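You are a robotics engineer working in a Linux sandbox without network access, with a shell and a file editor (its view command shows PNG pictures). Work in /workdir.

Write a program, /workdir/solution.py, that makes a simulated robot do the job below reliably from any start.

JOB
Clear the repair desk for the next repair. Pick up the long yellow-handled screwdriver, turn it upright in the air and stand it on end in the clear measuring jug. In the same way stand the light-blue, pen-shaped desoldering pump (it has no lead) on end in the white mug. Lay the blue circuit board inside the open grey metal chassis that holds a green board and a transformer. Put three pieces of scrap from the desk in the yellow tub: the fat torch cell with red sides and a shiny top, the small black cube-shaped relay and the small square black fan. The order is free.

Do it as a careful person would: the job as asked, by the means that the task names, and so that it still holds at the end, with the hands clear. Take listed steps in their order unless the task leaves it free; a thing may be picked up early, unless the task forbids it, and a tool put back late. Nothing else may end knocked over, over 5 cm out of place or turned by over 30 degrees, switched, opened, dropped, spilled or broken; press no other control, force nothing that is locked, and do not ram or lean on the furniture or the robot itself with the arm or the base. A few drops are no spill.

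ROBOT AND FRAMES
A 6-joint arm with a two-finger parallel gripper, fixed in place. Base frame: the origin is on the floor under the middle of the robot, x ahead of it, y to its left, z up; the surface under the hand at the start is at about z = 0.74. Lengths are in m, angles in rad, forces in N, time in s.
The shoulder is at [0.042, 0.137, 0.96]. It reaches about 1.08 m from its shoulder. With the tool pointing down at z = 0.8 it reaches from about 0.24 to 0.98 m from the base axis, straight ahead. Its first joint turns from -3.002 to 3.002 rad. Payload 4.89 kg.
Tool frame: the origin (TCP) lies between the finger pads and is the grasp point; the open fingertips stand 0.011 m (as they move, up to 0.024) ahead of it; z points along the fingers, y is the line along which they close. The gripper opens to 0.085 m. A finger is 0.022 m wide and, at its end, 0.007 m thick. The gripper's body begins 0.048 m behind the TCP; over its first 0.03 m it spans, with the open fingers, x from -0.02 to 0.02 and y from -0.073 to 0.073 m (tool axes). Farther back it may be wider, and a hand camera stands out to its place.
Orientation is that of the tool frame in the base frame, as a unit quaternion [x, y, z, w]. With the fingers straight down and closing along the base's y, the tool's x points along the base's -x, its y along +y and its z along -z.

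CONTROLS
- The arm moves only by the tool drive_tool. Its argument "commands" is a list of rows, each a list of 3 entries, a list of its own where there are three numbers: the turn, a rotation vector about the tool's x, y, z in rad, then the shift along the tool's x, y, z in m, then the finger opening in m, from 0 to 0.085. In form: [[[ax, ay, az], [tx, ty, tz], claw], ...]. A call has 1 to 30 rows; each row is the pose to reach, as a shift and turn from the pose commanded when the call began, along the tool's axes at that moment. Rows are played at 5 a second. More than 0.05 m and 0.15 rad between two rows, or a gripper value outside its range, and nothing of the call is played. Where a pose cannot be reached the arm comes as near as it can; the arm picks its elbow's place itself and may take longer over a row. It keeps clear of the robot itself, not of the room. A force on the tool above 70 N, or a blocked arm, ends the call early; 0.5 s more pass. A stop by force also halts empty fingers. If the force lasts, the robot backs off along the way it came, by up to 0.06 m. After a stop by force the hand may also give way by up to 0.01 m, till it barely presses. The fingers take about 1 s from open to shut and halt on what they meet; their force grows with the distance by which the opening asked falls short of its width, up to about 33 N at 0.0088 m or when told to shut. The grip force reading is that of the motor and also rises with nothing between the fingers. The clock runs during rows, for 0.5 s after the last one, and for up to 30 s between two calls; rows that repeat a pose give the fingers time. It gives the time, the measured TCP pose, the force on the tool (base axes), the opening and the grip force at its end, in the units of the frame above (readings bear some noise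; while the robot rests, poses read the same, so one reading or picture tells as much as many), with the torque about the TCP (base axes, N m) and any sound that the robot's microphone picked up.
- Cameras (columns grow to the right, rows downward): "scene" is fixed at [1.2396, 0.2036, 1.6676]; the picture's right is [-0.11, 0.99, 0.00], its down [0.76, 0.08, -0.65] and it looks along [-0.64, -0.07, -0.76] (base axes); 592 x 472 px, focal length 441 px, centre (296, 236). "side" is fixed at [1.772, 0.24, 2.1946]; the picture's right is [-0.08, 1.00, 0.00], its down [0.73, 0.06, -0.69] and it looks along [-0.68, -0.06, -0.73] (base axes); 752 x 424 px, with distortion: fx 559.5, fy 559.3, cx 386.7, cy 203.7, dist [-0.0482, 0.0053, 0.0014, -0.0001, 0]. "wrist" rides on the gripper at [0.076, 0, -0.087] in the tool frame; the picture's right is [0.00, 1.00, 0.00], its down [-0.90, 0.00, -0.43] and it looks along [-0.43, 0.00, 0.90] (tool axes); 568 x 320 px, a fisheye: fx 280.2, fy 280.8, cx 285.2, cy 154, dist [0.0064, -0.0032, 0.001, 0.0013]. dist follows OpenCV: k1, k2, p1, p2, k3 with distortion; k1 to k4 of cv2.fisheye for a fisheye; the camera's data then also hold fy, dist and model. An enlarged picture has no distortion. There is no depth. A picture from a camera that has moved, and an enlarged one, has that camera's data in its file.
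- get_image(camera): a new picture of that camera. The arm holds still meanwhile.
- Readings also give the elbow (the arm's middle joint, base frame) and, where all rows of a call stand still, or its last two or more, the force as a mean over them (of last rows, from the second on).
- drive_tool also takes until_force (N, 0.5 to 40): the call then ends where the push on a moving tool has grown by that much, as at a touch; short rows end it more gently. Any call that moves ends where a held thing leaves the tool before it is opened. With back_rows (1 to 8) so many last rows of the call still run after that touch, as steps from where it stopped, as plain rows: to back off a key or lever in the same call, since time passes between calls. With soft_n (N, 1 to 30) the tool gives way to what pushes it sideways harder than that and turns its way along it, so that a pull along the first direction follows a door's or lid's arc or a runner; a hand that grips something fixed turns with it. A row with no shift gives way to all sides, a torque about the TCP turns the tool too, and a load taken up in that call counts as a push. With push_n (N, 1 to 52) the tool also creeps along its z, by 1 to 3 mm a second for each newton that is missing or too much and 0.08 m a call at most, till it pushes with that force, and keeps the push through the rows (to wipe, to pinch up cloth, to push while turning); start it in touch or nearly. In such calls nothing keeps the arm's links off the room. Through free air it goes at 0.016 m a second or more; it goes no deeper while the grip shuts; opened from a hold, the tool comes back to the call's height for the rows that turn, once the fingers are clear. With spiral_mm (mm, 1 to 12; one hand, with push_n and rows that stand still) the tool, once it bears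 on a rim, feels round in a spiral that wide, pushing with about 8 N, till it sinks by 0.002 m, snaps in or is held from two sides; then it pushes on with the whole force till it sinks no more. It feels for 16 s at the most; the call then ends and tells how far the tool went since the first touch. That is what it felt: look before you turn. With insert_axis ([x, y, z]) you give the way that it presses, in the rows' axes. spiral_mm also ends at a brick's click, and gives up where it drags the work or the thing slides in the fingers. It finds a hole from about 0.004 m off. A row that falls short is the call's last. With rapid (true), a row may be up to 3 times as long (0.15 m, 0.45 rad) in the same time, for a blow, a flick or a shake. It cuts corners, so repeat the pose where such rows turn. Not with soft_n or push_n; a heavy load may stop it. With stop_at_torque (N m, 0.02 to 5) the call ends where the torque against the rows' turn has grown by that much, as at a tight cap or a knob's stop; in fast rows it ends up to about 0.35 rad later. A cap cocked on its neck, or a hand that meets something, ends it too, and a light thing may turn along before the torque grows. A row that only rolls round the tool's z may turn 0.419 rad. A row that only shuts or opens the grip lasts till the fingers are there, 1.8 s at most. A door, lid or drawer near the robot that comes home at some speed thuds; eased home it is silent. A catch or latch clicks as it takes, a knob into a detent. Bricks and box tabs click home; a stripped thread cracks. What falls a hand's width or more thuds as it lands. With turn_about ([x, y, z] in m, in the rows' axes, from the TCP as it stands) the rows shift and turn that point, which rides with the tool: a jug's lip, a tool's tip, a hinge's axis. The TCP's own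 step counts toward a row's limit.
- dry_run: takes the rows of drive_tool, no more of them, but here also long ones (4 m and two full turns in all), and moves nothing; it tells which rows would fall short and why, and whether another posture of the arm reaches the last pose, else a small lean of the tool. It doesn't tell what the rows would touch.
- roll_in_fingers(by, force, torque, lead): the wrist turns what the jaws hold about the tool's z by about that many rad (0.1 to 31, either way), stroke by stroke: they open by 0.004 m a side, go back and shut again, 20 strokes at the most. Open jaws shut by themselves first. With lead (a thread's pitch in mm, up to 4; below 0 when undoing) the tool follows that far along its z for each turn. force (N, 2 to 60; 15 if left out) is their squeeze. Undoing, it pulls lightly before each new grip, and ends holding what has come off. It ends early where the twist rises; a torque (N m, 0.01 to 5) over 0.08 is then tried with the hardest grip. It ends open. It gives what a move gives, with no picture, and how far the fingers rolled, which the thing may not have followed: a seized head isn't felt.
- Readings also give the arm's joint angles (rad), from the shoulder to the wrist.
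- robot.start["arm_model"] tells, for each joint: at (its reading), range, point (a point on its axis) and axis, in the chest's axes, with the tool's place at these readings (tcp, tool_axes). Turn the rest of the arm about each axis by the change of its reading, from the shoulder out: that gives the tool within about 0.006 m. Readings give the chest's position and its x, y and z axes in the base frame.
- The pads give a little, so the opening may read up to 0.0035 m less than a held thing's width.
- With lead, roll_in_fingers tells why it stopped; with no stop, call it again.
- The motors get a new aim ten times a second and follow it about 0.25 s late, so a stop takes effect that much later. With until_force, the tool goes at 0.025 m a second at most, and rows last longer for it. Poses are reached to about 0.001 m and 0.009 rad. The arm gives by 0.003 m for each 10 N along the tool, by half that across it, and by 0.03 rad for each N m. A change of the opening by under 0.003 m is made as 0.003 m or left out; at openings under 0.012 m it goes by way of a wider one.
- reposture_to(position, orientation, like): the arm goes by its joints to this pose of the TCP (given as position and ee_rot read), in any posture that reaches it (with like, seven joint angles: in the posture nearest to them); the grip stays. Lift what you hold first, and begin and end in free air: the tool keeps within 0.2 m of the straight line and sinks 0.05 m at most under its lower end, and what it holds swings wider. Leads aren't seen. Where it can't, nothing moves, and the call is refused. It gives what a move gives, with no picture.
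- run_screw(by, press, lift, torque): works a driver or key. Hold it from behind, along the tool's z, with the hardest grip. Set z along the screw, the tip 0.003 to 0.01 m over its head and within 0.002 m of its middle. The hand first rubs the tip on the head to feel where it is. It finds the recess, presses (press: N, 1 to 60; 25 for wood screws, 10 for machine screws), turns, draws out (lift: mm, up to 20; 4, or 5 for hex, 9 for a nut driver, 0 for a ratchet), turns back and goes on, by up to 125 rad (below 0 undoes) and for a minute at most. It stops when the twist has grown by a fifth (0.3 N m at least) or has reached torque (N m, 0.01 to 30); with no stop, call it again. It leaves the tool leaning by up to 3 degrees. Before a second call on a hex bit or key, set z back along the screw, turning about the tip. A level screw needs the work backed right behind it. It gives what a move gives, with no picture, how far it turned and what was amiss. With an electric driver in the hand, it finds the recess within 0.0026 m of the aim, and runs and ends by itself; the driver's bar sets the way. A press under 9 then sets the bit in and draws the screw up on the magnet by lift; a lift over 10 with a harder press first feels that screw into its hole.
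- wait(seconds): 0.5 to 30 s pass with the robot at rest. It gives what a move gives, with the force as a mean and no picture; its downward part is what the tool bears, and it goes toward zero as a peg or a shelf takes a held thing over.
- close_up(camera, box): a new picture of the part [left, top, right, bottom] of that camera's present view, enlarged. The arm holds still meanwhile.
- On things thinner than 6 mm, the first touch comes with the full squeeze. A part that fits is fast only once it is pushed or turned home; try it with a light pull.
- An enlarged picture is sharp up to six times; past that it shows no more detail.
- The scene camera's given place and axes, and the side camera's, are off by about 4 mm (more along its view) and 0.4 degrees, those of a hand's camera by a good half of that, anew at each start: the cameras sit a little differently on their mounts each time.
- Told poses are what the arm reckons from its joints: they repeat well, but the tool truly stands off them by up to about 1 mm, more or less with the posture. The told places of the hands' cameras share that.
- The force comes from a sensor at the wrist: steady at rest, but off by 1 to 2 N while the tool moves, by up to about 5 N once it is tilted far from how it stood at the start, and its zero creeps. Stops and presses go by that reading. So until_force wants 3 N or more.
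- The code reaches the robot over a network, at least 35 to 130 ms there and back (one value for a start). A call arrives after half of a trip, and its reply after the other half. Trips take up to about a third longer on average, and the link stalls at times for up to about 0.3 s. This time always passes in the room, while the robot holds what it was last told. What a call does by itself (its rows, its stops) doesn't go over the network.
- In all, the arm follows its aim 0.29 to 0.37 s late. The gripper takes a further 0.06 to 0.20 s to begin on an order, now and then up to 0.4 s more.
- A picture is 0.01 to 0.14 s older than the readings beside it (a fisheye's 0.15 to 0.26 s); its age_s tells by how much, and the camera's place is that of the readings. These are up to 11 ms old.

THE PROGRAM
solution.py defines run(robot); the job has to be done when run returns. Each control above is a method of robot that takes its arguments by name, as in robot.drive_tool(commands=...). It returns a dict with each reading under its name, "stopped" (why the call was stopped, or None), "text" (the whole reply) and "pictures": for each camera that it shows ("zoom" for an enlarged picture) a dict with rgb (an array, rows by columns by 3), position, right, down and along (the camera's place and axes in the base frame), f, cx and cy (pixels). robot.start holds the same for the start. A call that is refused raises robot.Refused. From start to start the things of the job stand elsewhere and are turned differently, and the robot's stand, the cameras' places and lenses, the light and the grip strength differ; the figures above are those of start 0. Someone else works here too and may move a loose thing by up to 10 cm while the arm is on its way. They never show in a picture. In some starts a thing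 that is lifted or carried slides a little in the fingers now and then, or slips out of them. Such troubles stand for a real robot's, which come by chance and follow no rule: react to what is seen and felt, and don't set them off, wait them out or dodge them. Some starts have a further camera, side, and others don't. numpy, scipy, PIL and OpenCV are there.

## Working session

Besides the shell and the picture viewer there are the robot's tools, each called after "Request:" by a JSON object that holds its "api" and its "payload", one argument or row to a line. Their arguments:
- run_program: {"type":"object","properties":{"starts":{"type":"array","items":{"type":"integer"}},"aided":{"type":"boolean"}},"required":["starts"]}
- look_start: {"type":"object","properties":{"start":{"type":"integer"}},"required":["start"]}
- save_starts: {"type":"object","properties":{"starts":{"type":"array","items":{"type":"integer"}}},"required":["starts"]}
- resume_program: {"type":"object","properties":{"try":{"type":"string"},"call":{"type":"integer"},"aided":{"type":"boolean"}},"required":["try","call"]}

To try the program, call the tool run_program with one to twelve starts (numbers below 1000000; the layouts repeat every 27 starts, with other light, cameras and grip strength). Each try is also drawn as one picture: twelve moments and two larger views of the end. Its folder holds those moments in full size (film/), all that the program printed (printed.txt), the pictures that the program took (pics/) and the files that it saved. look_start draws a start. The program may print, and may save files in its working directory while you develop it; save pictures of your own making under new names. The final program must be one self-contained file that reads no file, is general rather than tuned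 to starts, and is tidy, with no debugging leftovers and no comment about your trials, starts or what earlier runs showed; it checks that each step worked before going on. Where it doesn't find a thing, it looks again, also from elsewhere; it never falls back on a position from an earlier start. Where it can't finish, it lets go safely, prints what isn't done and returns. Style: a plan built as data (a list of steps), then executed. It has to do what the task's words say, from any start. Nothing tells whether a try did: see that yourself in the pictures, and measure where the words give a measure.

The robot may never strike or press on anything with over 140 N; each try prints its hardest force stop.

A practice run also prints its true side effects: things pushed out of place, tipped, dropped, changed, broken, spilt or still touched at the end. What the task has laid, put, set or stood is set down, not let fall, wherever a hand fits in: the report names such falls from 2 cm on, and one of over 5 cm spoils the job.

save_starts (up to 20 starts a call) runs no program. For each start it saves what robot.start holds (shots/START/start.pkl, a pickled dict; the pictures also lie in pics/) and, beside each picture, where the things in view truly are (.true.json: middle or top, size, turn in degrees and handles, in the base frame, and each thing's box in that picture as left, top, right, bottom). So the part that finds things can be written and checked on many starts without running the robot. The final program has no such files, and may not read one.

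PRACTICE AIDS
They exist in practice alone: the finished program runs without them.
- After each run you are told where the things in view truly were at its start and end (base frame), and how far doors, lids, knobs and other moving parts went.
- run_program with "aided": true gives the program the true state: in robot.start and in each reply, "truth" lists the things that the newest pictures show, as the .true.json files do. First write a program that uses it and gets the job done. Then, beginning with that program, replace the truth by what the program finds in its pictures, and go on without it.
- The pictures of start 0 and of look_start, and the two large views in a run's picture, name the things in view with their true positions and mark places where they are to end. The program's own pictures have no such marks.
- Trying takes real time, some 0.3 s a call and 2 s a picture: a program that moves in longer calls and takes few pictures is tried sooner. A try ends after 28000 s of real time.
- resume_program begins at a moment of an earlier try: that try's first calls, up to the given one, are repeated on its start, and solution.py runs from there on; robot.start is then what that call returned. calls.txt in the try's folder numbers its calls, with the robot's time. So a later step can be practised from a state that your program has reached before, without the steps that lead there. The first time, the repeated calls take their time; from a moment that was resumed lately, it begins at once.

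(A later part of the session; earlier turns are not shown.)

```bash
cd /workdir && cat src/a_head.py src/b_arm.py src/c_solid.py src/d_shapes.py
```

```text
"""Clear the repair desk: find each thing in the pictures, carry it clear of the room and set it down in its place."""
from contextlib import contextmanager, suppress
from dataclasses import dataclass, field
from functools import cached_property, partial
from operator import itemgetter

import cv2
import numpy as np
from scipy import ndimage
from scipy.spatial.transform import Rotation

DESK = 0.74
HIGH = 1.25
UP = np.array([0.0, 0.0, 1.0])
OPEN = 0.085
GRID = 0.005
RANDOM = np.random.default_rng(0)


class Setback(Exception):
    """A step did not go as it should; it may be tried again."""


class Blocked(Setback):
    """There is no clear way to a posture."""


class Missing(Setback):
    """A thing is not seen, from near by or anywhere on the desk."""


# ---------------------------------------------------------------- poses (4 x 4 matrices, or stacks of them)

def pose(position=(0, 0, 0), axes=np.eye(3)):
    position, axes = np.asarray(position, float), np.asarray(axes, float)
    out = np.zeros(np.broadcast_shapes(position.shape[:-1], axes.shape[:-2]) + (4, 4))
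    out[..., :3, :3], out[..., :3, 3], out[..., 3, 3] = axes, position, 1
    return out


def turn(axis, angle):
    """The pose that turns by angle about 'x', 'y' or 'z'."""
    vectors = np.multiply.outer(angle, np.eye(3)['xyz'.index(axis)])
    return pose(axes=Rotation.from_rotvec(vectors.reshape(-1, 3)).as_matrix().reshape(np.shape(angle) + (3, 3)))


def at(x, y, z=0.0):
    return pose(np.stack(np.broadcast_arrays(x, y, z), -1))


def twisted(vectors):
    return pose(axes=Rotation.from_rotvec(vectors).as_matrix())


def on_desk(x, y, yaw=0.0):
    return at(x, y, DESK) @ turn('z', yaw)


def inverse(frame):
    back = np.swapaxes(frame[..., :3, :3], -1, -2)
    return pose(-(back @ frame[..., :3, 3:])[..., 0], back)


def rotated(frame, vectors):
    return np.asarray(vectors, float) @ np.swapaxes(frame[..., :3, :3], -1, -2)


def placed(frame, points):
    origin = frame[..., :3, 3]
    return rotated(frame, points) + (origin if np.ndim(points) == 1 else origin[..., None, :])


def length(vectors):
    return np.sqrt(np.einsum('...i,...i', vectors, vectors))


def apart(frame, other):
    return length(frame[..., :3, 3] - other[..., :3, 3])


def unit(vectors):
    vectors = np.asarray(vectors, float)
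    return vectors / np.maximum(length(vectors), 1e-9)[..., None]


def turn_vector(frame):
    return Rotation.from_matrix(frame[..., :3, :3]).as_rotvec()


def between(start, end, count):
    """Poses on the straight way from start (left out) to end."""
    change, share = inverse(start) @ end, np.arange(1, count + 1)[:, None] / count
    return start @ pose(share * change[:3, 3]) @ twisted(share * turn_vector(change))


def ramp(values, zero, one):
    return np.clip((values - zero) / (one - zero), 0, 1)


def mean_of(values, weights):
    return (values * weights).sum(-1) / (weights.sum(-1) + 1e-12)


def combinations(*choices):
    """Every combination of the choices, one flat array for each."""
    return [axis.ravel() for axis in np.meshgrid(*choices, indexing='ij')]


def round_angles(count):
    return np.arange(count) * 2 * np.pi / count


# ---------------------------------------------------------------- the arm's geometry

SHOULDER = np.array([0.06, 0.0, 0.96])
UPPER_ARM, FOREARM, SIDE_STEP, WRIST_LINK, TOOL = 0.425, 0.392, 0.134, 0.1, 0.242
JOINT_LOW = np.array([-2.9, -1.5, 0.12, -1.08, -2.85, -3.0])
JOINT_HIGH = np.array([2.9, 1.85, 2.78, 4.7, 2.85, 3.0])
CAMERA = pose([0.076, 0, -0.087], np.array([[0, 1, 0], [-0.9026, 0, -0.4304], [-0.4304, 0, 0.9026]]).T)
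PALM = (0.023, 0, -0.048)


def arm_plane(base_angle):
    c, s = np.cos(base_angle), np.sin(base_angle)
    return np.stack([c, s, 0 * c], -1), np.stack([-s, c, 0 * c], -1)


def skeleton(joints):
    """The tool's pose, the elbow, the wrist, the wrist link's direction and the side of the arm's plane."""
    ahead, side = arm_plane(joints[..., 0])
    lift, bend, pitch, swing, roll = (joints[..., k, None] for k in range(1, 6))
    elbow = SHOULDER + UPPER_ARM * (np.sin(lift) * ahead + np.cos(lift) * UP)
    wrist = elbow + FOREARM * (np.sin(lift + bend) * ahead + np.cos(lift + bend) * UP)
    link = np.cos(lift + bend - pitch) * ahead - np.sin(lift + bend - pitch) * UP
    z = np.sin(swing) * np.cross(side, link) + np.cos(swing) * side
    x = -np.cos(roll) * link - np.sin(roll) * np.cross(z, link)
    tool = pose(wrist + SIDE_STEP * side + WRIST_LINK * link + TOOL * z, np.stack([x, np.cross(z, x), z], -1))
    return tool, elbow, wrist, link, side


def tool_pose(joints):
    return skeleton(joints)[0]


def joints_for(tool, flip=1):
    """Joint angles that give the tool's pose, with the wrist link outward (flip 1) or inward; NaN where none do."""
    x, z = tool[..., :3, 0], tool[..., :3, 2]
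    centre = tool[..., :3, 3] - TOOL * z - SHOULDER
    with np.errstate(invalid='ignore', divide='ignore'):
        base = np.arctan2(centre[..., 1], centre[..., 0]) - np.arcsin(SIDE_STEP / length(centre[..., :2]))
        ahead, side = arm_plane(base)
        swing = flip * np.arccos((z * side).sum(-1))
        link = np.cross(z, side) / np.sin(swing)[..., None]
        roll = np.arctan2(-(x * np.cross(z, link)).sum(-1), -(x * link).sum(-1))
        wrist = centre - WRIST_LINK * link
        out, high = (wrist * ahead).sum(-1), wrist[..., 2]
        bend = np.arccos((out ** 2 + high ** 2 - UPPER_ARM ** 2 - FOREARM ** 2) / (2 * UPPER_ARM * FOREARM))
        lift = np.arctan2(out, high) - np.arctan2(FOREARM * np.sin(bend), UPPER_ARM + FOREARM * np.cos(bend))
        pitch = (lift + bend - np.arctan2(-link[..., 2], (link * ahead).sum(-1)) + 1.3) % (2 * np.pi) - 1.3
        joints = np.stack([base, lift, bend, pitch, swing, roll], -1)
        allowed = np.all((joints > JOINT_LOW) & (joints < JOINT_HIGH), -1) & (np.abs(swing) > 0.3)
    return np.where(allowed[..., None], joints, np.nan)


def finger_swing(width):
    return np.arcsin((width / 2 - 0.0055) / 0.0575)


def fingertip(width):
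    """How far the fingertips stand ahead of the TCP at this opening."""
    return 0.0575 * np.cos(finger_swing(width)) - 0.033


def beads(start, end, radius, count):
    """A row of spheres (x, y, z, radius); the last axis but one runs along the row."""
    centres = np.moveaxis(np.linspace(start, end, count), 0, -2)
    return np.concatenate([centres, np.full(centres.shape[:-1] + (1,), radius)], -1)


def hand_spheres(width):
    """The gripper with its finger links and its camera, in the tool's frame."""
    swing, tip, pad = finger_swing(width), fingertip(width), width / 2
    knuckle = (0.0306 + 0.0317 * np.cos(0.58 - swing), -0.0835 + 0.0317 * np.sin(0.58 - swing))
    parts = []
    for x in (-1, 0, 1):
        parts += [beads((0.0075 * x, pad + 0.0035, tip - 0.0035), (0.0075 * x, pad + 0.0035, tip - 0.032), 0.004, 5),
                  beads((0.008 * x, pad + 0.0257, tip - 0.051), (0.008 * x, *knuckle), 0.0065, 7)]
    for x in (-1, 1):
        parts += [beads((0.012 * x, pad + 0.009, tip - 0.045), (0.012 * x, 0.0132, -0.07), 0.008, 4),
                  beads((0.016 * x, 0.016, -0.078), (0.016 * x, 0.016, -0.095), 0.021, 2)]
    parts += [beads((0, pad + 0.007, tip - 0.013), (0, pad + 0.007, tip - 0.035), 0.007, 3),
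              beads((0.08, 0.008, -0.092), (0.085, 0.008, -0.1), 0.019, 2),
              beads((-0.045, 0.008, -0.088), (-0.045, 0.008, -0.105), 0.016, 2)]
    half = np.concatenate(parts)
    return np.concatenate([half, half * (1, -1, 1, 1), beads((0, 0, -0.115), (0, 0, -0.265), 0.043, 7),
                           beads((0.05, 0, -0.11), (0.062, 0, -0.104), 0.009, 2)])


def link_spheres(joints):
    """Spheres round the upper arm (the first 12), the forearm (the next 12) and the wrist."""
    _, elbow, wrist, link, side = skeleton(joints)
    bend = wrist + SIDE_STEP * side
    return np.concatenate([beads(SHOULDER + 0.138 * side, elbow + 0.138 * side, 0.06, 10),
                           beads(elbow + 0.07 * side, elbow + 0.01 * side, 0.06, 2),
                           beads(elbow + 0.007 * side, wrist + 0.007 * side, 0.066, 12),
                           beads(wrist - 0.015 * side, bend, 0.048, 6),
                           beads(bend - 0.022 * link, bend + 0.075 * link, 0.048, 4)], -2)


# ---------------------------------------------------------------- solids

COLOURS = [None, 'yellow', 'wood', 'green', 'cyan', 'blue', 'red', 'slate', 'black', 'white', 'print']


@dataclass
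class Part:
    """A box, cylinder or cone about its own z: half sizes at its foot and top, with rounded corners."""
    foot: tuple
    span: tuple
    colour: str = None
    top: tuple = None
    rounding: float = 0.0
    wall: float = 0.0
    frame: np.ndarray = field(default_factory=pose)
    lid: str = None
    weight: float = 1.0

    def __post_init__(self):
        self.foot = np.broadcast_to(self.foot, 2).astype(float)
        self.top = self.foot if self.top is None else np.broadcast_to(self.top, 2).astype(float)

    def distance(self, points):
        """Distance from points, given in the frame of the thing that this is part of."""
        local = placed(inverse(self.frame), points)
        height, (low, high) = local[..., 2], self.span
        half = self.foot + np.clip((height - low) / (high - low), 0, 1)[..., None] * (self.top - self.foot)
        if self.rounding == 1:
            scaled = (np.abs(local[..., :2]) + 1e-6) / half
            across = length(scaled) * (length(scaled) - 1) / length(scaled / half)
        else:
            corner = self.rounding * self.top.min()
            beyond = np.abs(local[..., :2]) - half + corner
            across = corner_distance(beyond[..., 0], beyond[..., 1]) - corner
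        along = np.maximum(low - height, height - high)
        if not self.wall:
            return corner_distance(across, along)
        return corner_distance(np.abs(across + self.wall / 2) - self.wall / 2, along)

    def outline(self):
        """The corner points round the foot and round the top."""
        quarter, share = combinations(np.arange(4), (np.arange(5) + 0.5) / 5 if self.rounding else [0.5])
        angle = (quarter + share) * np.pi / 2
        way = np.stack([np.cos(angle), np.sin(angle)], -1)
        rings = []
        for half, height in zip((self.foot, self.top), self.span):
            corner = self.rounding * half
            rings.append(placed(self.frame, np.c_[np.sign(way) * (half - corner) + corner * way, 0 * angle + height]))
        return rings

    def samples(self):
        """Edge samples (point, run, the normals of both faces, crease, colour) and face samples (point, area, colour)."""
        foot, top = self.outline()
        up, middle = self.frame[:3, 2], top.mean(0)
        colour, lid = COLOURS.index(self.colour), COLOURS.index(self.lid or self.colour)
        next_foot, next_top = np.roll(foot, -1, 0), np.roll(top, -1, 0)
        areas = np.cross(next_top - foot, top - next_foot) / 2
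        edges, faces = [], []
        for k, side in enumerate(unit(areas)):
            for a, b, other, crease in ((top[k], next_top[k], up, 1.0 if self.wall else 0.4),
                                        (foot[k], next_foot[k], -up, 0.4),
                                        (foot[k], top[k], unit(areas[k - 1]), 0.0 if self.rounding else 0.2)):
                count = int(np.clip(np.sqrt(length(b - a) / 0.002), 1, 16))
                edges += [(a + (b - a) * (n + 0.5) / count, self.weight * (b - a) / count, side, other, crease, colour)
                          for n in range(count)]
            steps = (0.14, 0.5, 0.86)
            columns = steps if length(next_top[k] - top[k]) > 0.015 else (0.5,)
            wedge, share = np.cross(top[k] - middle, next_top[k] - middle) / 2, self.weight / 3 / len(columns)
            for across, step in zip(*combinations(columns, steps)):
                low, high = foot[k] + across * (next_foot[k] - foot[k]), top[k] + across * (next_top[k] - top[k])
                faces += [(low + step * (high - low), share * areas[k], colour),
                          (middle + np.sqrt(step) * (high - middle), share * wedge, lid)]
        return edges, [face for face in faces if face[2]]


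def corner_distance(a, b):
    return np.hypot(np.maximum(a, 0), np.maximum(b, 0)) + np.minimum(np.maximum(a, b), 0)


@dataclass
class Grip:
    """A way to hold a thing: the point between the pads, the width there and the hand's turns about the thing's z."""
    spot: tuple
    width: float
    yaws: tuple = (0.0,)
    lowest: float = 0.004
    pitch: float = 0.0
    cost: float = 0.0


class Shape:
    """A thing as a set of parts, the first of them its main body, with grips to carry it by and to slide it by.

    sure is the score from which one view of it is enough; a container has the height of its floor.
    """

    def __init__(self, *parts, symmetry=1, clear=False, sure=0.54, floor=0.0, grips=(), slides=()):
        self.parts, self.symmetry, self.clear, self.sure, self.floor = parts, symmetry, clear, sure, floor
        self.grips, self.slides = grips, slides
        self.corners = np.concatenate([np.concatenate(part.outline()) for part in parts])
        self.middle = (self.corners.min(0) + self.corners.max(0)) / 2
        self.half = np.ptp(self.corners, axis=0) / 2
        self.radius = length(self.half)
        edges, faces, drawn = [], [(np.zeros(3), np.zeros(3), 0)], [part for part in parts if part.weight]
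        for part in drawn:
            own_edges, own_faces = part.samples()
            beside = np.array([point + 0.001 * second for point, _, _, second, _, _ in own_edges])
            gaps = np.min([other.distance(beside) for other in drawn], 0)
            edges += [edge for edge, gap in zip(own_edges, gaps) if gap > 0.0007 and part.lid != 'print']
            faces += own_faces
        self.edges, self.faces = ([np.array(column) for column in zip(*rows)] for rows in (edges, faces))

    @cached_property
    def rim(self):
        """The top edge of the main body alone."""
        rim = Shape(self.parts[0])
        rim.edges = [column[rim.edges[3][:, 2] > 0.99] for column in rim.edges]
        return rim

    @cached_property
    def skin(self):
        """Points, about 8 mm apart, along all edges."""
        rings = [part.outline() for part in self.parts]
        points = np.concatenate([np.linspace(a, b, 30).reshape(-1, 3) for foot, top in rings
                                 for a, b in ((foot, np.roll(foot, 1, 0)), (top, np.roll(top, 1, 0)), (foot, top))])
        return points[np.unique(np.round(points / 0.008), axis=0, return_index=True)[1]]


def lying(height):
    """The frame of a round part that lies along x."""
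    return at(0, 0, height) @ turn('y', np.pi / 2)


def pressed(height):
    """The grip that only presses on a thing's top."""
    return (Grip((0, 0, height + 0.003), 0.0, ANY_YAW, lowest=height - 0.003),)


ACROSS, ANY_YAW = (np.pi / 2,), round_angles(24)[:12]
SHAPES = {
    'lamp': Shape(
        Part(0.066, (0.245, 0.277), 'yellow', top=0.0625, rounding=1),
        Part(0.0625, (0.277, 0.303), 'yellow', top=0.051, rounding=1),
        Part(0.051, (0.303, 0.329), 'yellow', top=0.035, rounding=1),
        Part(0.035, (0.329, 0.394), 'yellow', top=0.027, rounding=1),
        Part(0.06, (0.245, 0.33), rounding=1, weight=0),
        Part(0.012, (0.394, 0.43), rounding=1, weight=0),
        Part((0.035, 0.03), (0.03, 0.36), top=(0.09, 0.13), frame=lying(0.365), weight=0), symmetry=0),
    'steam cleaner': Shape(
        Part((0.097, 0.067), (0, 0.25), 'slate', top=(0.083, 0.057), rounding=1),
        Part((0.083, 0.057), (0.25, 0.322), 'slate', top=(0.05, 0.035), rounding=1),
        Part((0.028, 0.07), (0.04, 0.2), weight=0),
        Part((0.035, 0.018), (0.06, 0.3), frame=at(0.11, 0), weight=0), symmetry=2),
    'cabinet': Shape(
        Part((0.15, 0.0665), (0, 0.304), 'wood'),
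        Part((0.327, 0.0665), (0, 0.304), 'wood', frame=at(0.477, 0), weight=0.25),
        *[Part(half, (0, 0.001), lid=colour, frame=at(x, 0.0665, z) @ turn('x', -np.pi / 2), weight=weight)
          for half, colour, x, z, weight in (((0.09, 0.065), 'yellow', -0.047, 0.218, 2),
                                             ((0.075, 0.017), 'white', -0.05, 0.102, 1))],
        Part((0.45, 0.085), (0.14, 0.34), frame=at(0.327, 0), weight=0)),
    'tub': Shape(
        Part((0.062, 0.047), (0, 0.08), 'yellow', top=(0.065, 0.05), rounding=0.2, wall=0.003),
        symmetry=2, floor=0.004,
        slides=[Grip((side * x, side * y, 0.072), 0.003, (yaw,), lowest=0.06)
                for x, y, yaw in ((0.0635, 0, np.pi / 2), (0, 0.0485, 0)) for side in (-1, 1)]),
    'chassis': Shape(
        Part((0.065, 0.06), (0.008, 0.01), 'green', frame=at(-0.05, -0.018)),
        Part((0.0015, 0.1), (0, 0.047), 'slate', frame=at(-0.1285, 0)),
        Part((0.0015, 0.1), (0, 0.047), 'slate', frame=at(0.1285, 0)),
        Part((0.127, 0.003), (0, 0.047), 'slate', frame=at(0, 0.096)),
        Part((0.035, 0.0145), (0.004, 0.064), 'slate', frame=at(0.074, 0.032)),
        Part((0.024, 0.031), (0.012, 0.052), frame=at(0.073, 0.031), weight=0),
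        Part((0.049, 0.02), (0, 0.008), frame=at(0.074, 0.032), weight=0),
        Part((0.055, 0.04), (0.01, 0.024), frame=at(-0.051, -0.017), weight=0),
        *[Part(0.0045, (0, 0.04), 'slate', frame=at(x, -0.094)) for x in (-0.11, -0.06, 0.018, 0.097)], floor=0.003),
    'mug': Shape(
        Part(0.038, (0, 0.095), top=0.039, rounding=1, wall=0.004),
        Part(0.035, (0.094, 0.095), rounding=1, wall=0.0001, weight=0.5),
        Part((0.004, 0.007), (0.034, 0.066), frame=at(0.071, 0)),
        Part((0.015, 0.007), (0.072, 0.08), frame=at(0.054, 0), weight=3),
        Part((0.02, 0.008), (0.018, 0.083), frame=at(0.057, 0), weight=0), sure=0.45, floor=0.007),
    'jug': Shape(
        Part(0.047, (0, 0.145), top=0.059, rounding=1, wall=0.003),
        Part(0.045, (0.001, 0.004), rounding=1, wall=0.0001),
        Part((0.006, 0.011), (0.026, 0.135), frame=at(0.094, 0)),
        Part((0.02, 0.011), (0.125, 0.138), frame=at(0.077, 0)),
        Part((0.002, 0.004), (0.11, 0.145), top=(0.008, 0.02), frame=at(-0.063, 0), weight=0),
        clear=True, sure=0.45, floor=0.004),
    'board': Shape(
        Part((0.0405, 0.034), (0, 0.002), 'blue'),
        Part((0.007, 0.009), (0.002, 0.015), 'slate', frame=at(0.027, 0.014)),
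        Part((0.0025, 0.0085), (0.002, 0.012), lid='white', frame=at(-0.0285, -0.001), weight=2),
        Part((0.0345, 0.029), (0.002, 0.015), weight=0),
        grips=(Grip((0, 0, 0.009), 0.058), Grip((0, 0, 0.009), 0.069, ACROSS, cost=0.3)), slides=pressed(0.015)),
    'fan': Shape(
        Part(0.029, (0, 0.02), 'black', rounding=1),
        Part(0.009, (0.018, 0.0205), lid='white', rounding=1, weight=3),
        *[Part(0.004, (0, 0.02), 'black', frame=at(x, y)) for x in (-0.026, 0.026) for y in (-0.026, 0.026)],
        symmetry=4, grips=(Grip((0, 0, 0.014), 0.059, (0.0, np.pi / 2), lowest=0.009),), slides=pressed(0.02)),
    'relay': Shape(
        Part((0.0145, 0.011), (0, 0.024), 'black', lid='slate'),
        Part((0.009, 0.0055), (0.023, 0.024), lid='print', weight=3),
        Part((0.022, 0.002), (0.002, 0.004), weight=0), symmetry=2, sure=0.57,
        grips=(Grip((0, 0, 0.015), 0.022, lowest=0.007), Grip((0, 0, 0.015), 0.029, ACROSS, lowest=0.008, cost=0.1)),
        slides=(Grip((0, 0, 0.015), 0.03, ANY_YAW, lowest=0.007),)),
    'cell': Shape(
        Part(0.0165, (0, 0.0585), 'red', lid='white', rounding=1),
        Part(0.0045, (0.0585, 0.0615), rounding=1), symmetry=0,
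        grips=(Grip((0, 0, 0.047), 0.033, round_angles(16)[:8], lowest=0.033),)),
    'screwdriver': Shape(
        Part(0.0113, (-0.101, -0.01), 'yellow', rounding=1, frame=lying(0.0105)),
        Part(0.003, (-0.01, 0.101), rounding=1, frame=lying(0.0105)),
        grips=[Grip((x - 0.079, 0, 0.0105), 0.023, lowest=0.003, pitch=0.8, cost=20 * x) for x in (0, 0.02)],
        slides=(Grip((-0.025, 0, 0.0105), 0.023, lowest=0.003), Grip((0.03, 0, 0.0105), 0.006, lowest=0.002)),
        sure=0.62),
    'pump': Shape(
        Part(0.0095, (-0.06, 0.06), 'cyan', rounding=1, frame=lying(0.0095)),
        Part(0.005, (-0.09, -0.06), 'black', rounding=1, frame=lying(0.0095)),
        Part(0.003, (0.06, 0.09), 'white', rounding=1, frame=lying(0.0095)),
        grips=[Grip((x - 0.04, 0, 0.0095), 0.019, lowest=0.003, pitch=0.8, cost=20 * x) for x in (0, 0.02)],
        slides=[Grip((x, 0, 0.0095), 0.019, lowest=0.003) for x in (0.0, 0.045)], sure=0.6),
}
FIXTURES = ('lamp', 'steam cleaner', 'cabinet')
LOOSE = ('tub', 'chassis', 'mug', 'screwdriver', 'pump', 'jug', 'board', 'cell', 'fan', 'relay')
TOPPLED = {
    'cell': [Shape(Part(0.0165, (-0.03, 0.03), 'red', lid='white', rounding=1, frame=lying(0.0165)), symmetry=2,
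                   grips=(Grip((0, 0, 0.0165), 0.033, lowest=0.009),))],
    'relay': [Shape(Part((0.0145, 0.0115), (0, 0.023), 'black', lid='slate'), symmetry=2, grips=SHAPES['relay'].grips[:1])],
    'board': [Shape(Part((0.0405, 0.034), (0.013, 0.015), 'blue'), Part((0.0345, 0.029), (0, 0.013), weight=0),
                    symmetry=2, grips=(Grip((0, 0, 0.013), 0.068),))],
}
PADS = Shape(*[Part((0.011, 0.0185), span, rounding=0.23, frame=at(0, 0, fingertip(OPEN) - 0.0185) @ turn('x', side))
               for side in (-np.pi / 2, np.pi / 2) for span in ((0.0425, 0.0441), (0.0441, 0.0492))])
```

```bash
cd /workdir && cat src/e_plan.py src/i_poses.py
```

```text
# ---------------------------------------------------------------- keeping clear

FAR = 0.06
CRUISE = DESK + 0.18
STAND = [Part((0.145, 0.175), (0.7, 0.8), frame=pose((0.015, -0.045, 0))),
         Part(0.07, (0.8, 1.03), rounding=1, frame=pose((0.06, 0, 0)))]
MAST = Part(0.035, (0.8, 2.5), rounding=1, frame=pose((-0.09, -0.17, 0)))


class Room:
    """What is known of the desk: where each thing stands, and the low clutter between them."""

    def __init__(self):
        self.shapes, self.where, self.at_first, self.inside, self.upset = dict(SHAPES), {}, {}, {}, set()
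        self.desk = self.clutter = None

    def solids(self, without=()):
        return [(self.shapes[name], frame) for name, frame in self.where.items() if name not in without]

    def in_front(self, name, eye):
        """The solids that stand between the eye and a thing."""
        rays = np.linspace(placed(self.where[name], self.shapes[name].corners), eye, 40).reshape(-1, 3)
        return [(shape, frame) for shape, frame in self.solids((name, *self.contents(name)))
                if np.all(np.abs(placed(inverse(frame), rays) - shape.middle) < shape.half, 1).any()
                and not (shape.floor and name in self.upset)]

    def contents(self, name):
        return [thing for thing, container in self.inside.items() if container == name]

    def move(self, name, frame):
        """Note a thing's new place, turned as little as its symmetry allows; what is in it goes along."""
        old = self.where.get(name, frame)
        alike = frame @ turn('z', round_angles(max(1, self.shapes[name].symmetry)))
        self.where[name] = alike[np.argmax(alike[:, :3, 0] @ old[:3, 0])]
        for thing in self.contents(name):
            self.where[thing] = self.where[name] @ inverse(old) @ self.where[thing]

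    def distance(self, points, radii=0.0, without=()):
        """Distance from spheres to the nearest thing or clutter, up to FAR."""
        radii = np.broadcast_to(radii, points.shape[:-1]).ravel()
        flat = points.reshape(-1, 3)
        gaps = np.full(len(flat), FAR)
        for shape, frame in self.solids(without):
            local = placed(inverse(frame), flat)
            near = np.flatnonzero(np.all(np.abs(local - shape.middle) < shape.half + (radii + gaps)[:, None], 1))
            for part in shape.parts if len(near) else ():
                gaps[near] = np.minimum(gaps[near], part.distance(local[near]) - radii[near])
        if self.clutter is not None and 'clutter' not in without:
            gaps = np.minimum(gaps, self.clutter.distance(flat) - radii)
        return gaps.reshape(points.shape[:-1])

    def peril(self, points):
        """How bad a fall from each point would be: from high up, near the desk's edge or into a vessel."""
        harm = 3 * ramp(points[:, 2], CRUISE, CRUISE + 0.4) + 6 * ramp(self.desk.overhang(points), -0.12, 0.02)
        for name in {'jug', 'mug'} & set(self.where):
            harm += 5 * ramp(length((points - self.where[name][:3, 3])[:, :2]) - SHAPES[name].half[1], 0.04, 0)
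        return harm

    def clearance(self, joints, hand, without=(), on_purpose=False):
        """The least gap for each posture; on_purpose lets the fingers and their load come down to the desk."""
        joints = np.atleast_2d(joints)
        least = np.full(len(joints), -1.0)
        valid = ~np.isnan(joints[:, 0])
        if valid.any():
            body = body_spheres(joints[valid], hand)
            centres, radii = body[..., :3], body[..., 3]
            gaps = np.minimum(self.distance(centres, radii, without), MAST.distance(centres) - radii)
            over_desk = np.where(on_purpose & (radii < 0.015), FAR, centres[..., 2] - radii - DESK)
            least[valid] = np.minimum(np.minimum(gaps, over_desk).min(1), own_clearance(body, len(hand)))
        return least


def body_spheres(joints, hand):
    """The arm's spheres followed by those of the hand, in the base frame."""
    centres = placed(tool_pose(joints), hand[:, :3])
    radii = np.broadcast_to(hand[:, 3:], centres.shape[:-1] + (1,))
    return np.concatenate([link_spheres(joints), np.concatenate([centres, radii], -1)], -2)


def own_clearance(body, hand_count):
    """The least gap from the hand and wrist to the robot's stand, upper arm and forearm."""
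    def gap(a, b):
        squares = (a[..., :3] ** 2).sum(-1)[:, :, None] + (b[..., :3] ** 2).sum(-1)[:, None]
        spans = np.sqrt(np.maximum(squares - 2 * a[..., :3] @ np.swapaxes(b[..., :3], 1, 2), 0))
        return (spans - a[:, :, None, 3] - b[:, None, :, 3]).min((1, 2))

    outer, hand = body[:, 24::2], body[:, -hand_count::2]
    gaps = [(part.distance(outer[..., :3]) - outer[..., 3]).min(1) - 0.015 for part in STAND]
    return np.min(gaps + [gap(outer, body[:, :10]) - 0.01, gap(hand, body[:, 12:24]) + 0.02], 0)


def joint_line(start, end, step=0.012):
    """Postures from start (left out) to end, about step apart at the hand."""
    return np.linspace(start, end, int(np.ceil(joint_span(start, end) / step)) + 2)[1:]


def joint_span(start, end):
    return length((end - start) * (0.8, 0.8, 0.55, 0.3, 0.3, 0.15))


def burden(room, route, hand, loaded):
    """The cost of a route: its length and bends, its low stretches and, with a load, those where a fall does harm."""
    line = np.concatenate([route[:1]] + [joint_line(a, b, 0.04) for a, b in zip(route, route[1:])])
    tools = tool_pose(line)
    dearness = 1 + 3 * ramp(placed(tools, hand[::7, :3])[..., 2].min(1), CRUISE, CRUISE - 0.1)
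    if loaded:
        dearness += room.peril(tools[:, :3, 3])
    return joint_span(line[:-1], line[1:]) @ dearness[1:] + 0.1 * len(route)


def find_route(room, start, goal, hand, loaded):
    """Postures from start to goal, high over the loose things, whose straight joint-space links keep clear; or None."""
    ends = np.array([start, goal])
    at_ends = room.clearance(ends, hand)

    def free_part(a, b, margin):
        line = joint_line(a, b)
        eased = np.minimum(0.8 * at_ends, at_ends - 0.002) + 0.06 * joint_span(ends, line[:, None])
        clear = room.clearance(line, hand) > np.minimum(margin, eased.min(1))
        return (line, True) if clear.all() else (line[:max(0, np.argmin(clear) - 1)], False)

    def wander(node):
        tool = tool_pose(node)
        shift = RANDOM.normal(0, 0.06, 3) + 0.2 * RANDOM.random(2) ** 2 @ (UP, -tool[:3, 2])
        return joints_for(pose(shift) @ tool @ twisted(RANDOM.normal(0, RANDOM.choice([0.1, 0.3]), 3)))

    def raised(node):
        tool = tool_pose(node)
        rise, inward = CRUISE - placed(tool, hand[:, :3])[:, 2].min(), unit((SHOULDER - tool[:3, 3]) * (1, 1, 0))
        if rise > 0.02 and length(np.diff(tool_pose(ends)[:, :2, 3], axis=0)) > 0.12:
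            for lifted in joints_for(pose(rise * (UP + np.outer((0, 0.5, 1), inward))) @ tool):
                if lifted[2] > 0.35 and free_part(node, lifted, 0.035)[1]:
                    return lifted
        return node

    def grow(margin, tries):
        trees = [[[first]], [[last]]]
        for k in range(tries):
            tree, other = trees[k % 2], trees[1 - k % 2]
            branch = tree[RANDOM.integers(len(tree))]
            target = wander(branch[-1]) if RANDOM.random() < 0.75 else other[RANDOM.integers(len(other))][-1]
            line = [] if np.isnan(target[0]) else free_part(branch[-1], target, margin)[0]
            if len(line) > 1:
                tree.append(branch + [line[-1]])
                nearest = min(other, key=lambda b: joint_span(b[-1], line[-1]) * RANDOM.uniform(0.5, 1))
                if free_part(line[-1], nearest[-1], margin)[1]:
                    return (tree[-1] + nearest[::-1])[::1 - 2 * (k % 2)]
        return None

    def improve(route, margin):
        least = burden(room, route, hand, loaded)
        for _ in range(100 * (len(route) - 2) + 250 * loaded):
            i, j = np.sort(RANDOM.choice(len(route), 2, replace=False))
            noise = RANDOM.normal(0, 0.3, 6) * RANDOM.random() ** 2
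            node = joints_for(tool_pose(RANDOM.dirichlet([0.7] * (j + 1 - i)) @ route[i:j + 1] + noise))
            part = [route[i], *[node] * bool(RANDOM.random() < 0.8 and not np.isnan(node[0])), route[j]]
            cost = burden(room, route[:i] + part + route[j + 1:], hand, loaded)
            if cost < least - 0.02 and all(free_part(a, b, margin)[1] for a, b in zip(part, part[1:])):
                route, least = route[:i] + part + route[j + 1:], cost
        return route

    first, last = raised(start), raised(goal)
    for margin, tries in ((0.035, 120), (0.02, 200), (0.008, 400), (0.003, 600)):
        route = [first, last] if free_part(first, last, margin)[1] else grow(margin, tries)
        if route:
            return [start] * (first is not start) + improve(route, margin) + [goal] * (last is not goal)
    return None


# ---------------------------------------------------------------- choosing poses

BACK_OFF = 0.07
WAY_BACK = at(0, 0, -BACK_OFF * np.array([0, 1, 0.5, 0.25, 0.75]))
LEAN = 0.1


def with_load(hand, shape, held, margin=0.001):
    """The spheres of the hand and of the thing that it holds."""
    points = placed(held, shape.skin)
    return np.concatenate([hand, np.c_[points, np.full(len(points), margin)]])


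def awkwardness(joints):
    """A cost for postures close to a joint's end or to a stretched arm; infinite for those out of reach."""
    spare = np.minimum(joints - JOINT_LOW, JOINT_HIGH - joints)
    cost = ramp(spare, 0.3, 0).max(-1) ** 2 + ramp(np.abs(np.sin(joints[..., 4])), 0.55, 0.3) ** 2
    return np.nan_to_num(cost, nan=np.inf)


def tightness(gaps, wanted):
    return np.maximum(1 - gaps / wanted, 0) ** 2


def survey_postures(desk, count=12):
    """Postures high over the desk from which the hand's camera sees all of it several times."""
    points = desk.points[::4, ::4][desk.beyond[::4, ::4] < 0]
    outward = unit((points - SHOULDER) * (1, 1, 0))
    points = np.concatenate([points, (points + 0.15 * outward + 0.12 * UP)[length(points - SHOULDER) > 0.75]])
    ring, heading = combinations(np.arange(4), np.radians(np.arange(-130, 131, 10) + RANDOM.uniform(-5, 5)))
    reach, tilt = np.array([0.43, 0.56, 0.66, 0.64])[ring], np.array([-0.42, -0.2, 0.0, 0.3])[ring]
    tools = pose(SHOULDER) @ turn('z', heading) @ at(reach, 0, HIGH - SHOULDER[2]) @ turn('y', np.pi - tilt)
    joints = joints_for(tools)
    free = Room().clearance(joints, hand_spheres(OPEN)) > 0.02
    local = placed(inverse(tools @ CAMERA), points)
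    across, down = local[..., 0] / local[..., 2], local[..., 1] / local[..., 2]
    seen = (local[..., 2] > 0) & (np.abs(across) < 0.55) & (down > -0.55) & (down < 0.15)
    wanted, chosen = 1 / (1 + (length(points - points.mean(0)) / 0.5) ** 4), []
    while len(chosen) < count and free.any():
        chosen.append(np.argmax((seen @ wanted + 1) * free))
        wanted[seen[chosen[-1]]] *= 0.45
        free &= length(tools[:, :3, 3] - tools[chosen[-1], :3, 3]) > 0.11
    return joints[sorted(chosen, key=lambda k: heading[k])]


def look_postures(room, name, joints, hand, earlier):
    """Postures, the best first, that give the hand's camera a clear view of a thing, unlike the earlier views."""
    shape, count = room.shapes[name], 2500
    middle, distance = placed(room.where[name], shape.middle), RANDOM.uniform(0.22, 0.42, count) + shape.radius
    slant, (heading, roll) = RANDOM.uniform(0.1, 0.9, count), RANDOM.uniform(-np.pi, np.pi, (2, count))
    cameras = (pose(middle) @ turn('z', heading) @ turn('y', np.pi - slant) @ at(0, 0, -distance) @ turn('z', roll)
               @ turn('x', RANDOM.uniform(-0.25, -0.12, count)) @ turn('y', RANDOM.normal(0, 0.12, count)))
    postures = joints_for(cameras @ inverse(CAMERA))
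    own, aim = placed(inverse(CAMERA), hand[:, :3]), unit(placed(inverse(cameras), middle))
    beside = np.arccos(np.clip(aim @ unit(own).T, -1, 1)) - hand[:, 3] / length(own)
    cost = (0.7 * joint_span(postures, joints) + awkwardness(postures) + np.abs(slant - 0.35) + distance
            + 2 * tightness(beside[:, own[:, 2] > 0.05].min(1), 0.8 * shape.radius / distance) + np.abs(aim[:, 0]))
    for view in earlier:
        cost += 2 * ramp(length(unit(view.eye - middle) - unit(cameras[:, :3, 3] - middle)), 0.6, 0.1)
    best = np.argsort(cost)[:400]
    rays = middle + (cameras[best, None, :3, 3] - middle) * np.linspace(0.15, 1, 25)[:, None]
    hidden = tightness(room.distance(rays, without=(name, 'clutter', *room.contents(name))).min(1), 0.05)
    gaps = room.clearance(postures[best], hand)
    order = np.argsort(cost[best] + 3 * hidden + 3 * tightness(gaps, 0.045))
    return postures[best[order[gaps[order] > 0.02]]]


@dataclass
class Grasp:
    """The tool's pose in the frame of the thing, and the opening with which it comes."""
    tool: np.ndarray
    width: float
    opening: float
    cost: float


def grasps(room, name, grips, frame):
    """The ways in which the hand can take a thing that lies at this frame, the best first."""
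    found = []
    for grip in grips:
        pitches = np.arange(-0.2, 1.11, 0.1) if grip.pitch else np.arange(-1, 1.01, 0.125)
        yaw, pitch, roll, flip = combinations(grip.yaws, pitches, (-0.14, -0.07, 0, 0.07, 0.14), (0, np.pi))
        tools = pose(grip.spot) @ turn('z', yaw) @ turn('x', roll) @ turn('y', np.pi - pitch) @ turn('z', flip)
        x, y, z = np.abs(tools[:, 2, :3].T)
        for play in (0.012, 0.006):
            opening = min(OPEN, grip.width + 2 * play)
            uneven = y * (opening + grip.width + 0.01) / 2
            lowest = np.maximum(0.003, grip.lowest - uneven)
            bite = (grip.spot[2] - lowest - 0.011 * x - (opening / 2 + 0.005) * y) / z
            cost = grip.cost + 0.8 * (pitch - grip.pitch) ** 2 + 6 * np.abs(roll) + 40 * (0.012 - play)
            poses, usable = tools @ at(0, 0, bite - fingertip(grip.width)), lowest + uneven < grip.lowest + 0.005
            for back in WAY_BACK:
                joints = joints_for(frame @ poses[usable] @ back)
                gaps = room.clearance(joints, hand_spheres(opening), (name, 'clutter'), True)
                loose = room.clearance(joints, hand_spheres(opening), room.where, True)
                cost[usable] += 0.3 * awkwardness(joints) + 0.6 * tightness(gaps, 0.022) + 0.45 * tightness(loose, 0.014)
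                usable[usable] = gaps > 0.003
            found += [Grasp(poses[k], grip.width, opening, cost[k]) for k in np.flatnonzero(usable)]
    return sorted(found, key=lambda grasp: grasp.cost)


def trouble(room, name, frame):
    """The cost of the best way to reach a thing, or to reach into a container, that lies at this frame."""
    if room.shapes[name].floor:
        above = frame[:3, 3] + np.outer(np.arange(0.24, 0.45, 0.03), UP)
        return 4 * tightness(0.08 + room.distance(above, 0.08, (name, 'clutter')).min(), 0.14)
    return min((grasp.cost for grasp in grasps(room, name, room.shapes[name].grips, frame)), default=np.inf)


def places_round(frame, distances, spins=(0.0,)):
    way, far, spin = combinations(round_angles(12), distances, spins)
    return at(far * np.cos(way), far * np.sin(way)) @ frame @ turn('z', spin)


def best_slide(room, name, targets, drawback, limit):
    """A grasp, the tool's motion and the target for the slide of least effort and drawback(target), below the limit."""
    shape, frame, best = room.shapes[name], room.where[name], None
    holds = grasps(room, name, shape.slides, frame)[:30]
    if not holds:
        return None
    tools, pressing = np.array([hold.tool for hold in holds]), np.array([[hold.width == 0] for hold in holds])

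    def tools_at(place, share):
        """Fingers that only press on the thing come more upright on the way."""
        return place @ tools @ twisted(0.45 * share * pressing * np.cross(tools[:, 2, :3], UP))

    moving, fingers = (name, *room.contents(name)), hand_spheres(0.045)
    for target in targets:
        places = between(frame, target, 6)
        swept, ends = placed(places, shape.skin), tools_at(target, 1)
        if room.distance(swept, without=moving).min() < 0.008 or room.desk.overhang(swept[-1]).max() > 0:
            continue
        gaps = np.min([room.clearance(joints_for(poses), fingers, (*moving, 'clutter'), True)
                       for poses in (*map(tools_at, places, np.arange(1, 6) / 6), *ends @ WAY_BACK[:, None])], 0)
        effort = (0.6 * ([hold.cost for hold in holds] + 3 * tightness(gaps, 0.022))
                  + 3 * apart(frame, target) + 0.5 * length(turn_vector(inverse(frame) @ target)))
        k = effort.argmin()
        if gaps[k] > 0.004 and effort[k] < limit and (cost := effort[k] + drawback(target)) < limit:
            best, limit = (holds[k], inverse(frame @ tools[k]) @ ends[k], target), cost
    return best


# ---------------------------------------------------------------- the kinds of step

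@dataclass
class Placing:
    """The thing's poses in the frame of its container: over it, down in it, and leant on the rim if it is a rod."""
    over: np.ndarray
    down: np.ndarray
    leant: np.ndarray
    further: float
    cost: float


@dataclass(frozen=True)
class Lay:
    """Lay a thing in an open box; level weighs keeping it level, aside weighs leaving room beside it."""
    thing: str
    into: str
    level: float = 1.0
    aside: float = 0.0
    play = 0.004

    def __str__(self):
        return f'put the {self.thing} in the {self.into}'

    def placing(self, room, held, width, posture):
        """The lowest place in the box to which the hand can lower the thing and where it can open."""
        shape, box, frame = room.shapes[self.thing], room.shapes[self.into], room.where[self.into]
        fingers = hand_spheres(min(OPEN, width + 2 * self.play))
        hand = with_load(fingers, shape, held, -0.003)

        def judge(spots, _=None, raised=np.linspace(0, 0.1, 7)):
            corners = placed(spots, shape.corners)
            low, fall = corners[..., 2].min(1) - box.floor, placed(spots, shape.middle)[:, 2] - box.floor - shape.middle[2]
            cost = (30 * fall + 40 * np.maximum(fall - 0.016, 0) + 300 * np.maximum(-low, 0)
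                    + 2 * self.level * (1 - spots[:, 2, 2])
                    + self.aside * (np.minimum(corners[..., 0].max(1), -corners[..., 0].min(1)) / shape.half[0] - 1)
                    + 500 * np.maximum((np.abs(corners[..., :2]) - box.half[:2] + 0.005).max((1, 2)), 0))
            gaps = np.full(len(spots), FAR)
            for height in raised:
                some = gaps > -0.006
                joints = joints_for(frame @ at(0, 0, height) @ spots[some] @ inverse(held))
                gaps[some] = np.minimum(gaps[some], room.clearance(joints, hand, (self.thing,), True) - 0.02 * height)
                cost[some] += np.fmin(awkwardness(joints) + 0.5 * joint_span(joints, posture), 9) / len(raised)
            return -cost - 3 * tightness(gaps, 0.007) - 0.3 * tightness(gaps, 0.02)

        count = 4000
        level = turn('z', RANDOM.uniform(-np.pi, np.pi, count))
        lean = np.cross((level @ inverse(held))[:, :3, 2], -UP) * RANDOM.uniform(0, 1, (count, 1))
        turned = twisted(lean + RANDOM.normal(0, 0.08, (count, 3))) @ level
        corners = placed(turned, shape.corners)
        x, y = (RANDOM.uniform(0, 1, (count, 2)) * (2 * box.half[:2] - 0.012 - np.ptp(corners[..., :2], axis=1))
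                - box.half[:2] + 0.006 - corners[..., :2].min(1)).T
        spots = at(x, y, box.floor - corners[..., 2].min(1) + RANDOM.uniform(0, 0.2, count) ** 2) @ turned
        spots = spots[~np.isnan(joints_for(frame @ spots @ inverse(held))[:, 0])]
        spots = spots[room.distance(placed(frame @ spots, shape.skin), without=(self.thing,)).min(1) > 0.002][:600]
        if not len(spots):
            return None
        spot, mark = max((climb(judge, spot, [0.005] * 3 + [0.12] * 3, 0.08, 0.002, 24)
                          for spot in spots[np.argsort(-judge(spots, raised=(0, 0.055)))[:4]]), key=itemgetter(1))
        lower = joints_for(frame @ at(0, 0, -0.002 * np.arange(1, 8)) @ spot @ inverse(held))
        further = 0.002 * np.cumprod(room.clearance(lower, fingers, (self.thing,), True) > 0.002).sum()
        return Placing(at(0, 0, 0.1) @ spot, spot, None, further, -mark) if -mark < 8 else None

    def resting_poses(self, room):
        """Poses, in the frame of the box, in which the thing may have come to lie; most near its last known one."""
        shape, box, frame, count = room.shapes[self.thing], room.shapes[self.into], room.where[self.into], 5000
        last = inverse(frame) @ room.where[self.thing]
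        x, y, yaw = (RANDOM.normal(0, (0.03, 0.03, 1.5), (count, 3)) * RANDOM.uniform(0, 1, (count, 1)) ** 2).T
        tipped = twisted(RANDOM.normal(0, (1, 1, 0), (count, 3)) * RANDOM.choice((0, 0.3, 1.2), (count, 1)))
        poses = (at(last[0, 3] + x, last[1, 3] + y) @ tipped @ turn('z', np.arctan2(last[1, 0], last[0, 0]) + yaw)
                 @ pose(-shape.middle))
        corners = placed(poses, shape.corners)
        poses[:, 2, 3] += box.floor - corners[..., 2].min(1)
        poses = poses[np.all(np.abs(corners[..., :2]) < box.half[:2], (1, 2))]
        sunk = np.ones(len(poses), bool)
        while sunk.any():
            points = placed(frame @ poses[sunk], shape.skin)
            sunk[sunk] = room.distance(points, without=(self.thing, 'clutter')).min(1) < -0.004
            poses[sunk, 2, 3] += 0.01
        return poses

    def fulfilled(self, room, poses):
        """Whether the thing, at these poses in the frame of the box, lies down inside it."""
        middle, box = placed(poses, room.shapes[self.thing].middle), room.shapes[self.into]
        return np.all(np.abs(middle[..., :2]) < box.half[:2] - 0.008, -1) & (middle[..., 2] < 1.6 * box.half[2])


@dataclass(frozen=True)
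class Stand:
    """Stand a rod, tip down, in a vessel."""
    thing: str
    into: str
    play = 0.009

    def __str__(self):
        return f'stand the {self.thing} in the {self.into}'

    def leaning(self, room, spin, lean):
        """Frames at the rod's tip, with z along the rod, in which it stands on the floor and touches the rim."""
        vessel, rod = room.shapes[self.into], room.shapes[self.thing].parts[0]
        wall = vessel.parts[0]
        aside = np.sign(lean) * (wall.top[0] - wall.wall - rod.foot[0] / np.cos(lean))
        return turn('z', spin) @ at(aside - (wall.span[1] - vessel.floor) * np.tan(lean), 0, vessel.floor) @ turn('y', lean)

    def tip_down(self, room, roll=0.0):
        rod = room.shapes[self.thing]
        return turn('y', np.pi / 2) @ turn('x', roll) @ at(-rod.half[0], 0, -rod.middle[2])

    def placing(self, room, held, width, posture):
        """The best turn of the hand for lowering the rod in the middle of the vessel and leaning it on the rim."""
        vessel, fingers, closing = room.shapes[self.into], hand_spheres(width + 2 * self.play), inverse(held)[:3, 1]
        spin, lean = combinations(round_angles(48), (-LEAN, LEAN))
        tip_down = self.tip_down(room, -np.arctan2(closing[2], closing[1]))
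        down, leant = at(0, 0, vessel.floor) @ turn('z', spin) @ tip_down, self.leaning(room, spin, lean) @ tip_down
        over, cost, gaps = at(0, 0, 2 * vessel.half[2] + 0.03) @ down, 0.0, FAR
        way_down = at(0, 0, np.linspace(0, 2 * vessel.half[2] + 0.03, 10))[:, None] @ down @ inverse(held)
        for tools in (*way_down, *leant @ inverse(held) @ WAY_BACK[:, None]):
            joints = joints_for(room.where[self.into] @ tools)
            gaps = np.minimum(gaps, room.clearance(joints, fingers, (self.thing,)))
            far = room.clearance(joints, fingers, (self.thing, self.into))
            cost += np.fmin(awkwardness(joints) / 9 + joint_span(joints, posture) / 75, 9) + 0.1 * tightness(far, 0.045)
        cost += 2 * tightness(gaps, 0.01)
        k = np.argmin(cost)
        return Placing(over[k], down[k], leant[k], 0.012, cost[k]) if gaps[k] > -0.002 else None

    def resting_poses(self, room):
        """Poses, in the frame of the vessel, in which the rod may have come to lean."""
        return self.leaning(room, *combinations(round_angles(60), np.arange(0.05, 0.6, 0.05))) @ self.tip_down(room)

    def fulfilled(self, room, poses):
        """Whether the rod, at these poses in the frame of the vessel, stands inside it."""
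        tips = poses @ inverse(self.tip_down(room))
        return (length(tips[..., :3, 3]) < 1.3 * room.shapes[self.into].parts[0].top[0]) & (tips[..., 2, 2] > 0.75)


@dataclass(frozen=True)
class PushBack:
    """Return a container to its place, if it had to be drawn out for filling."""
    thing: str

    def __str__(self):
        return f'push the {self.thing} back to its place'
```

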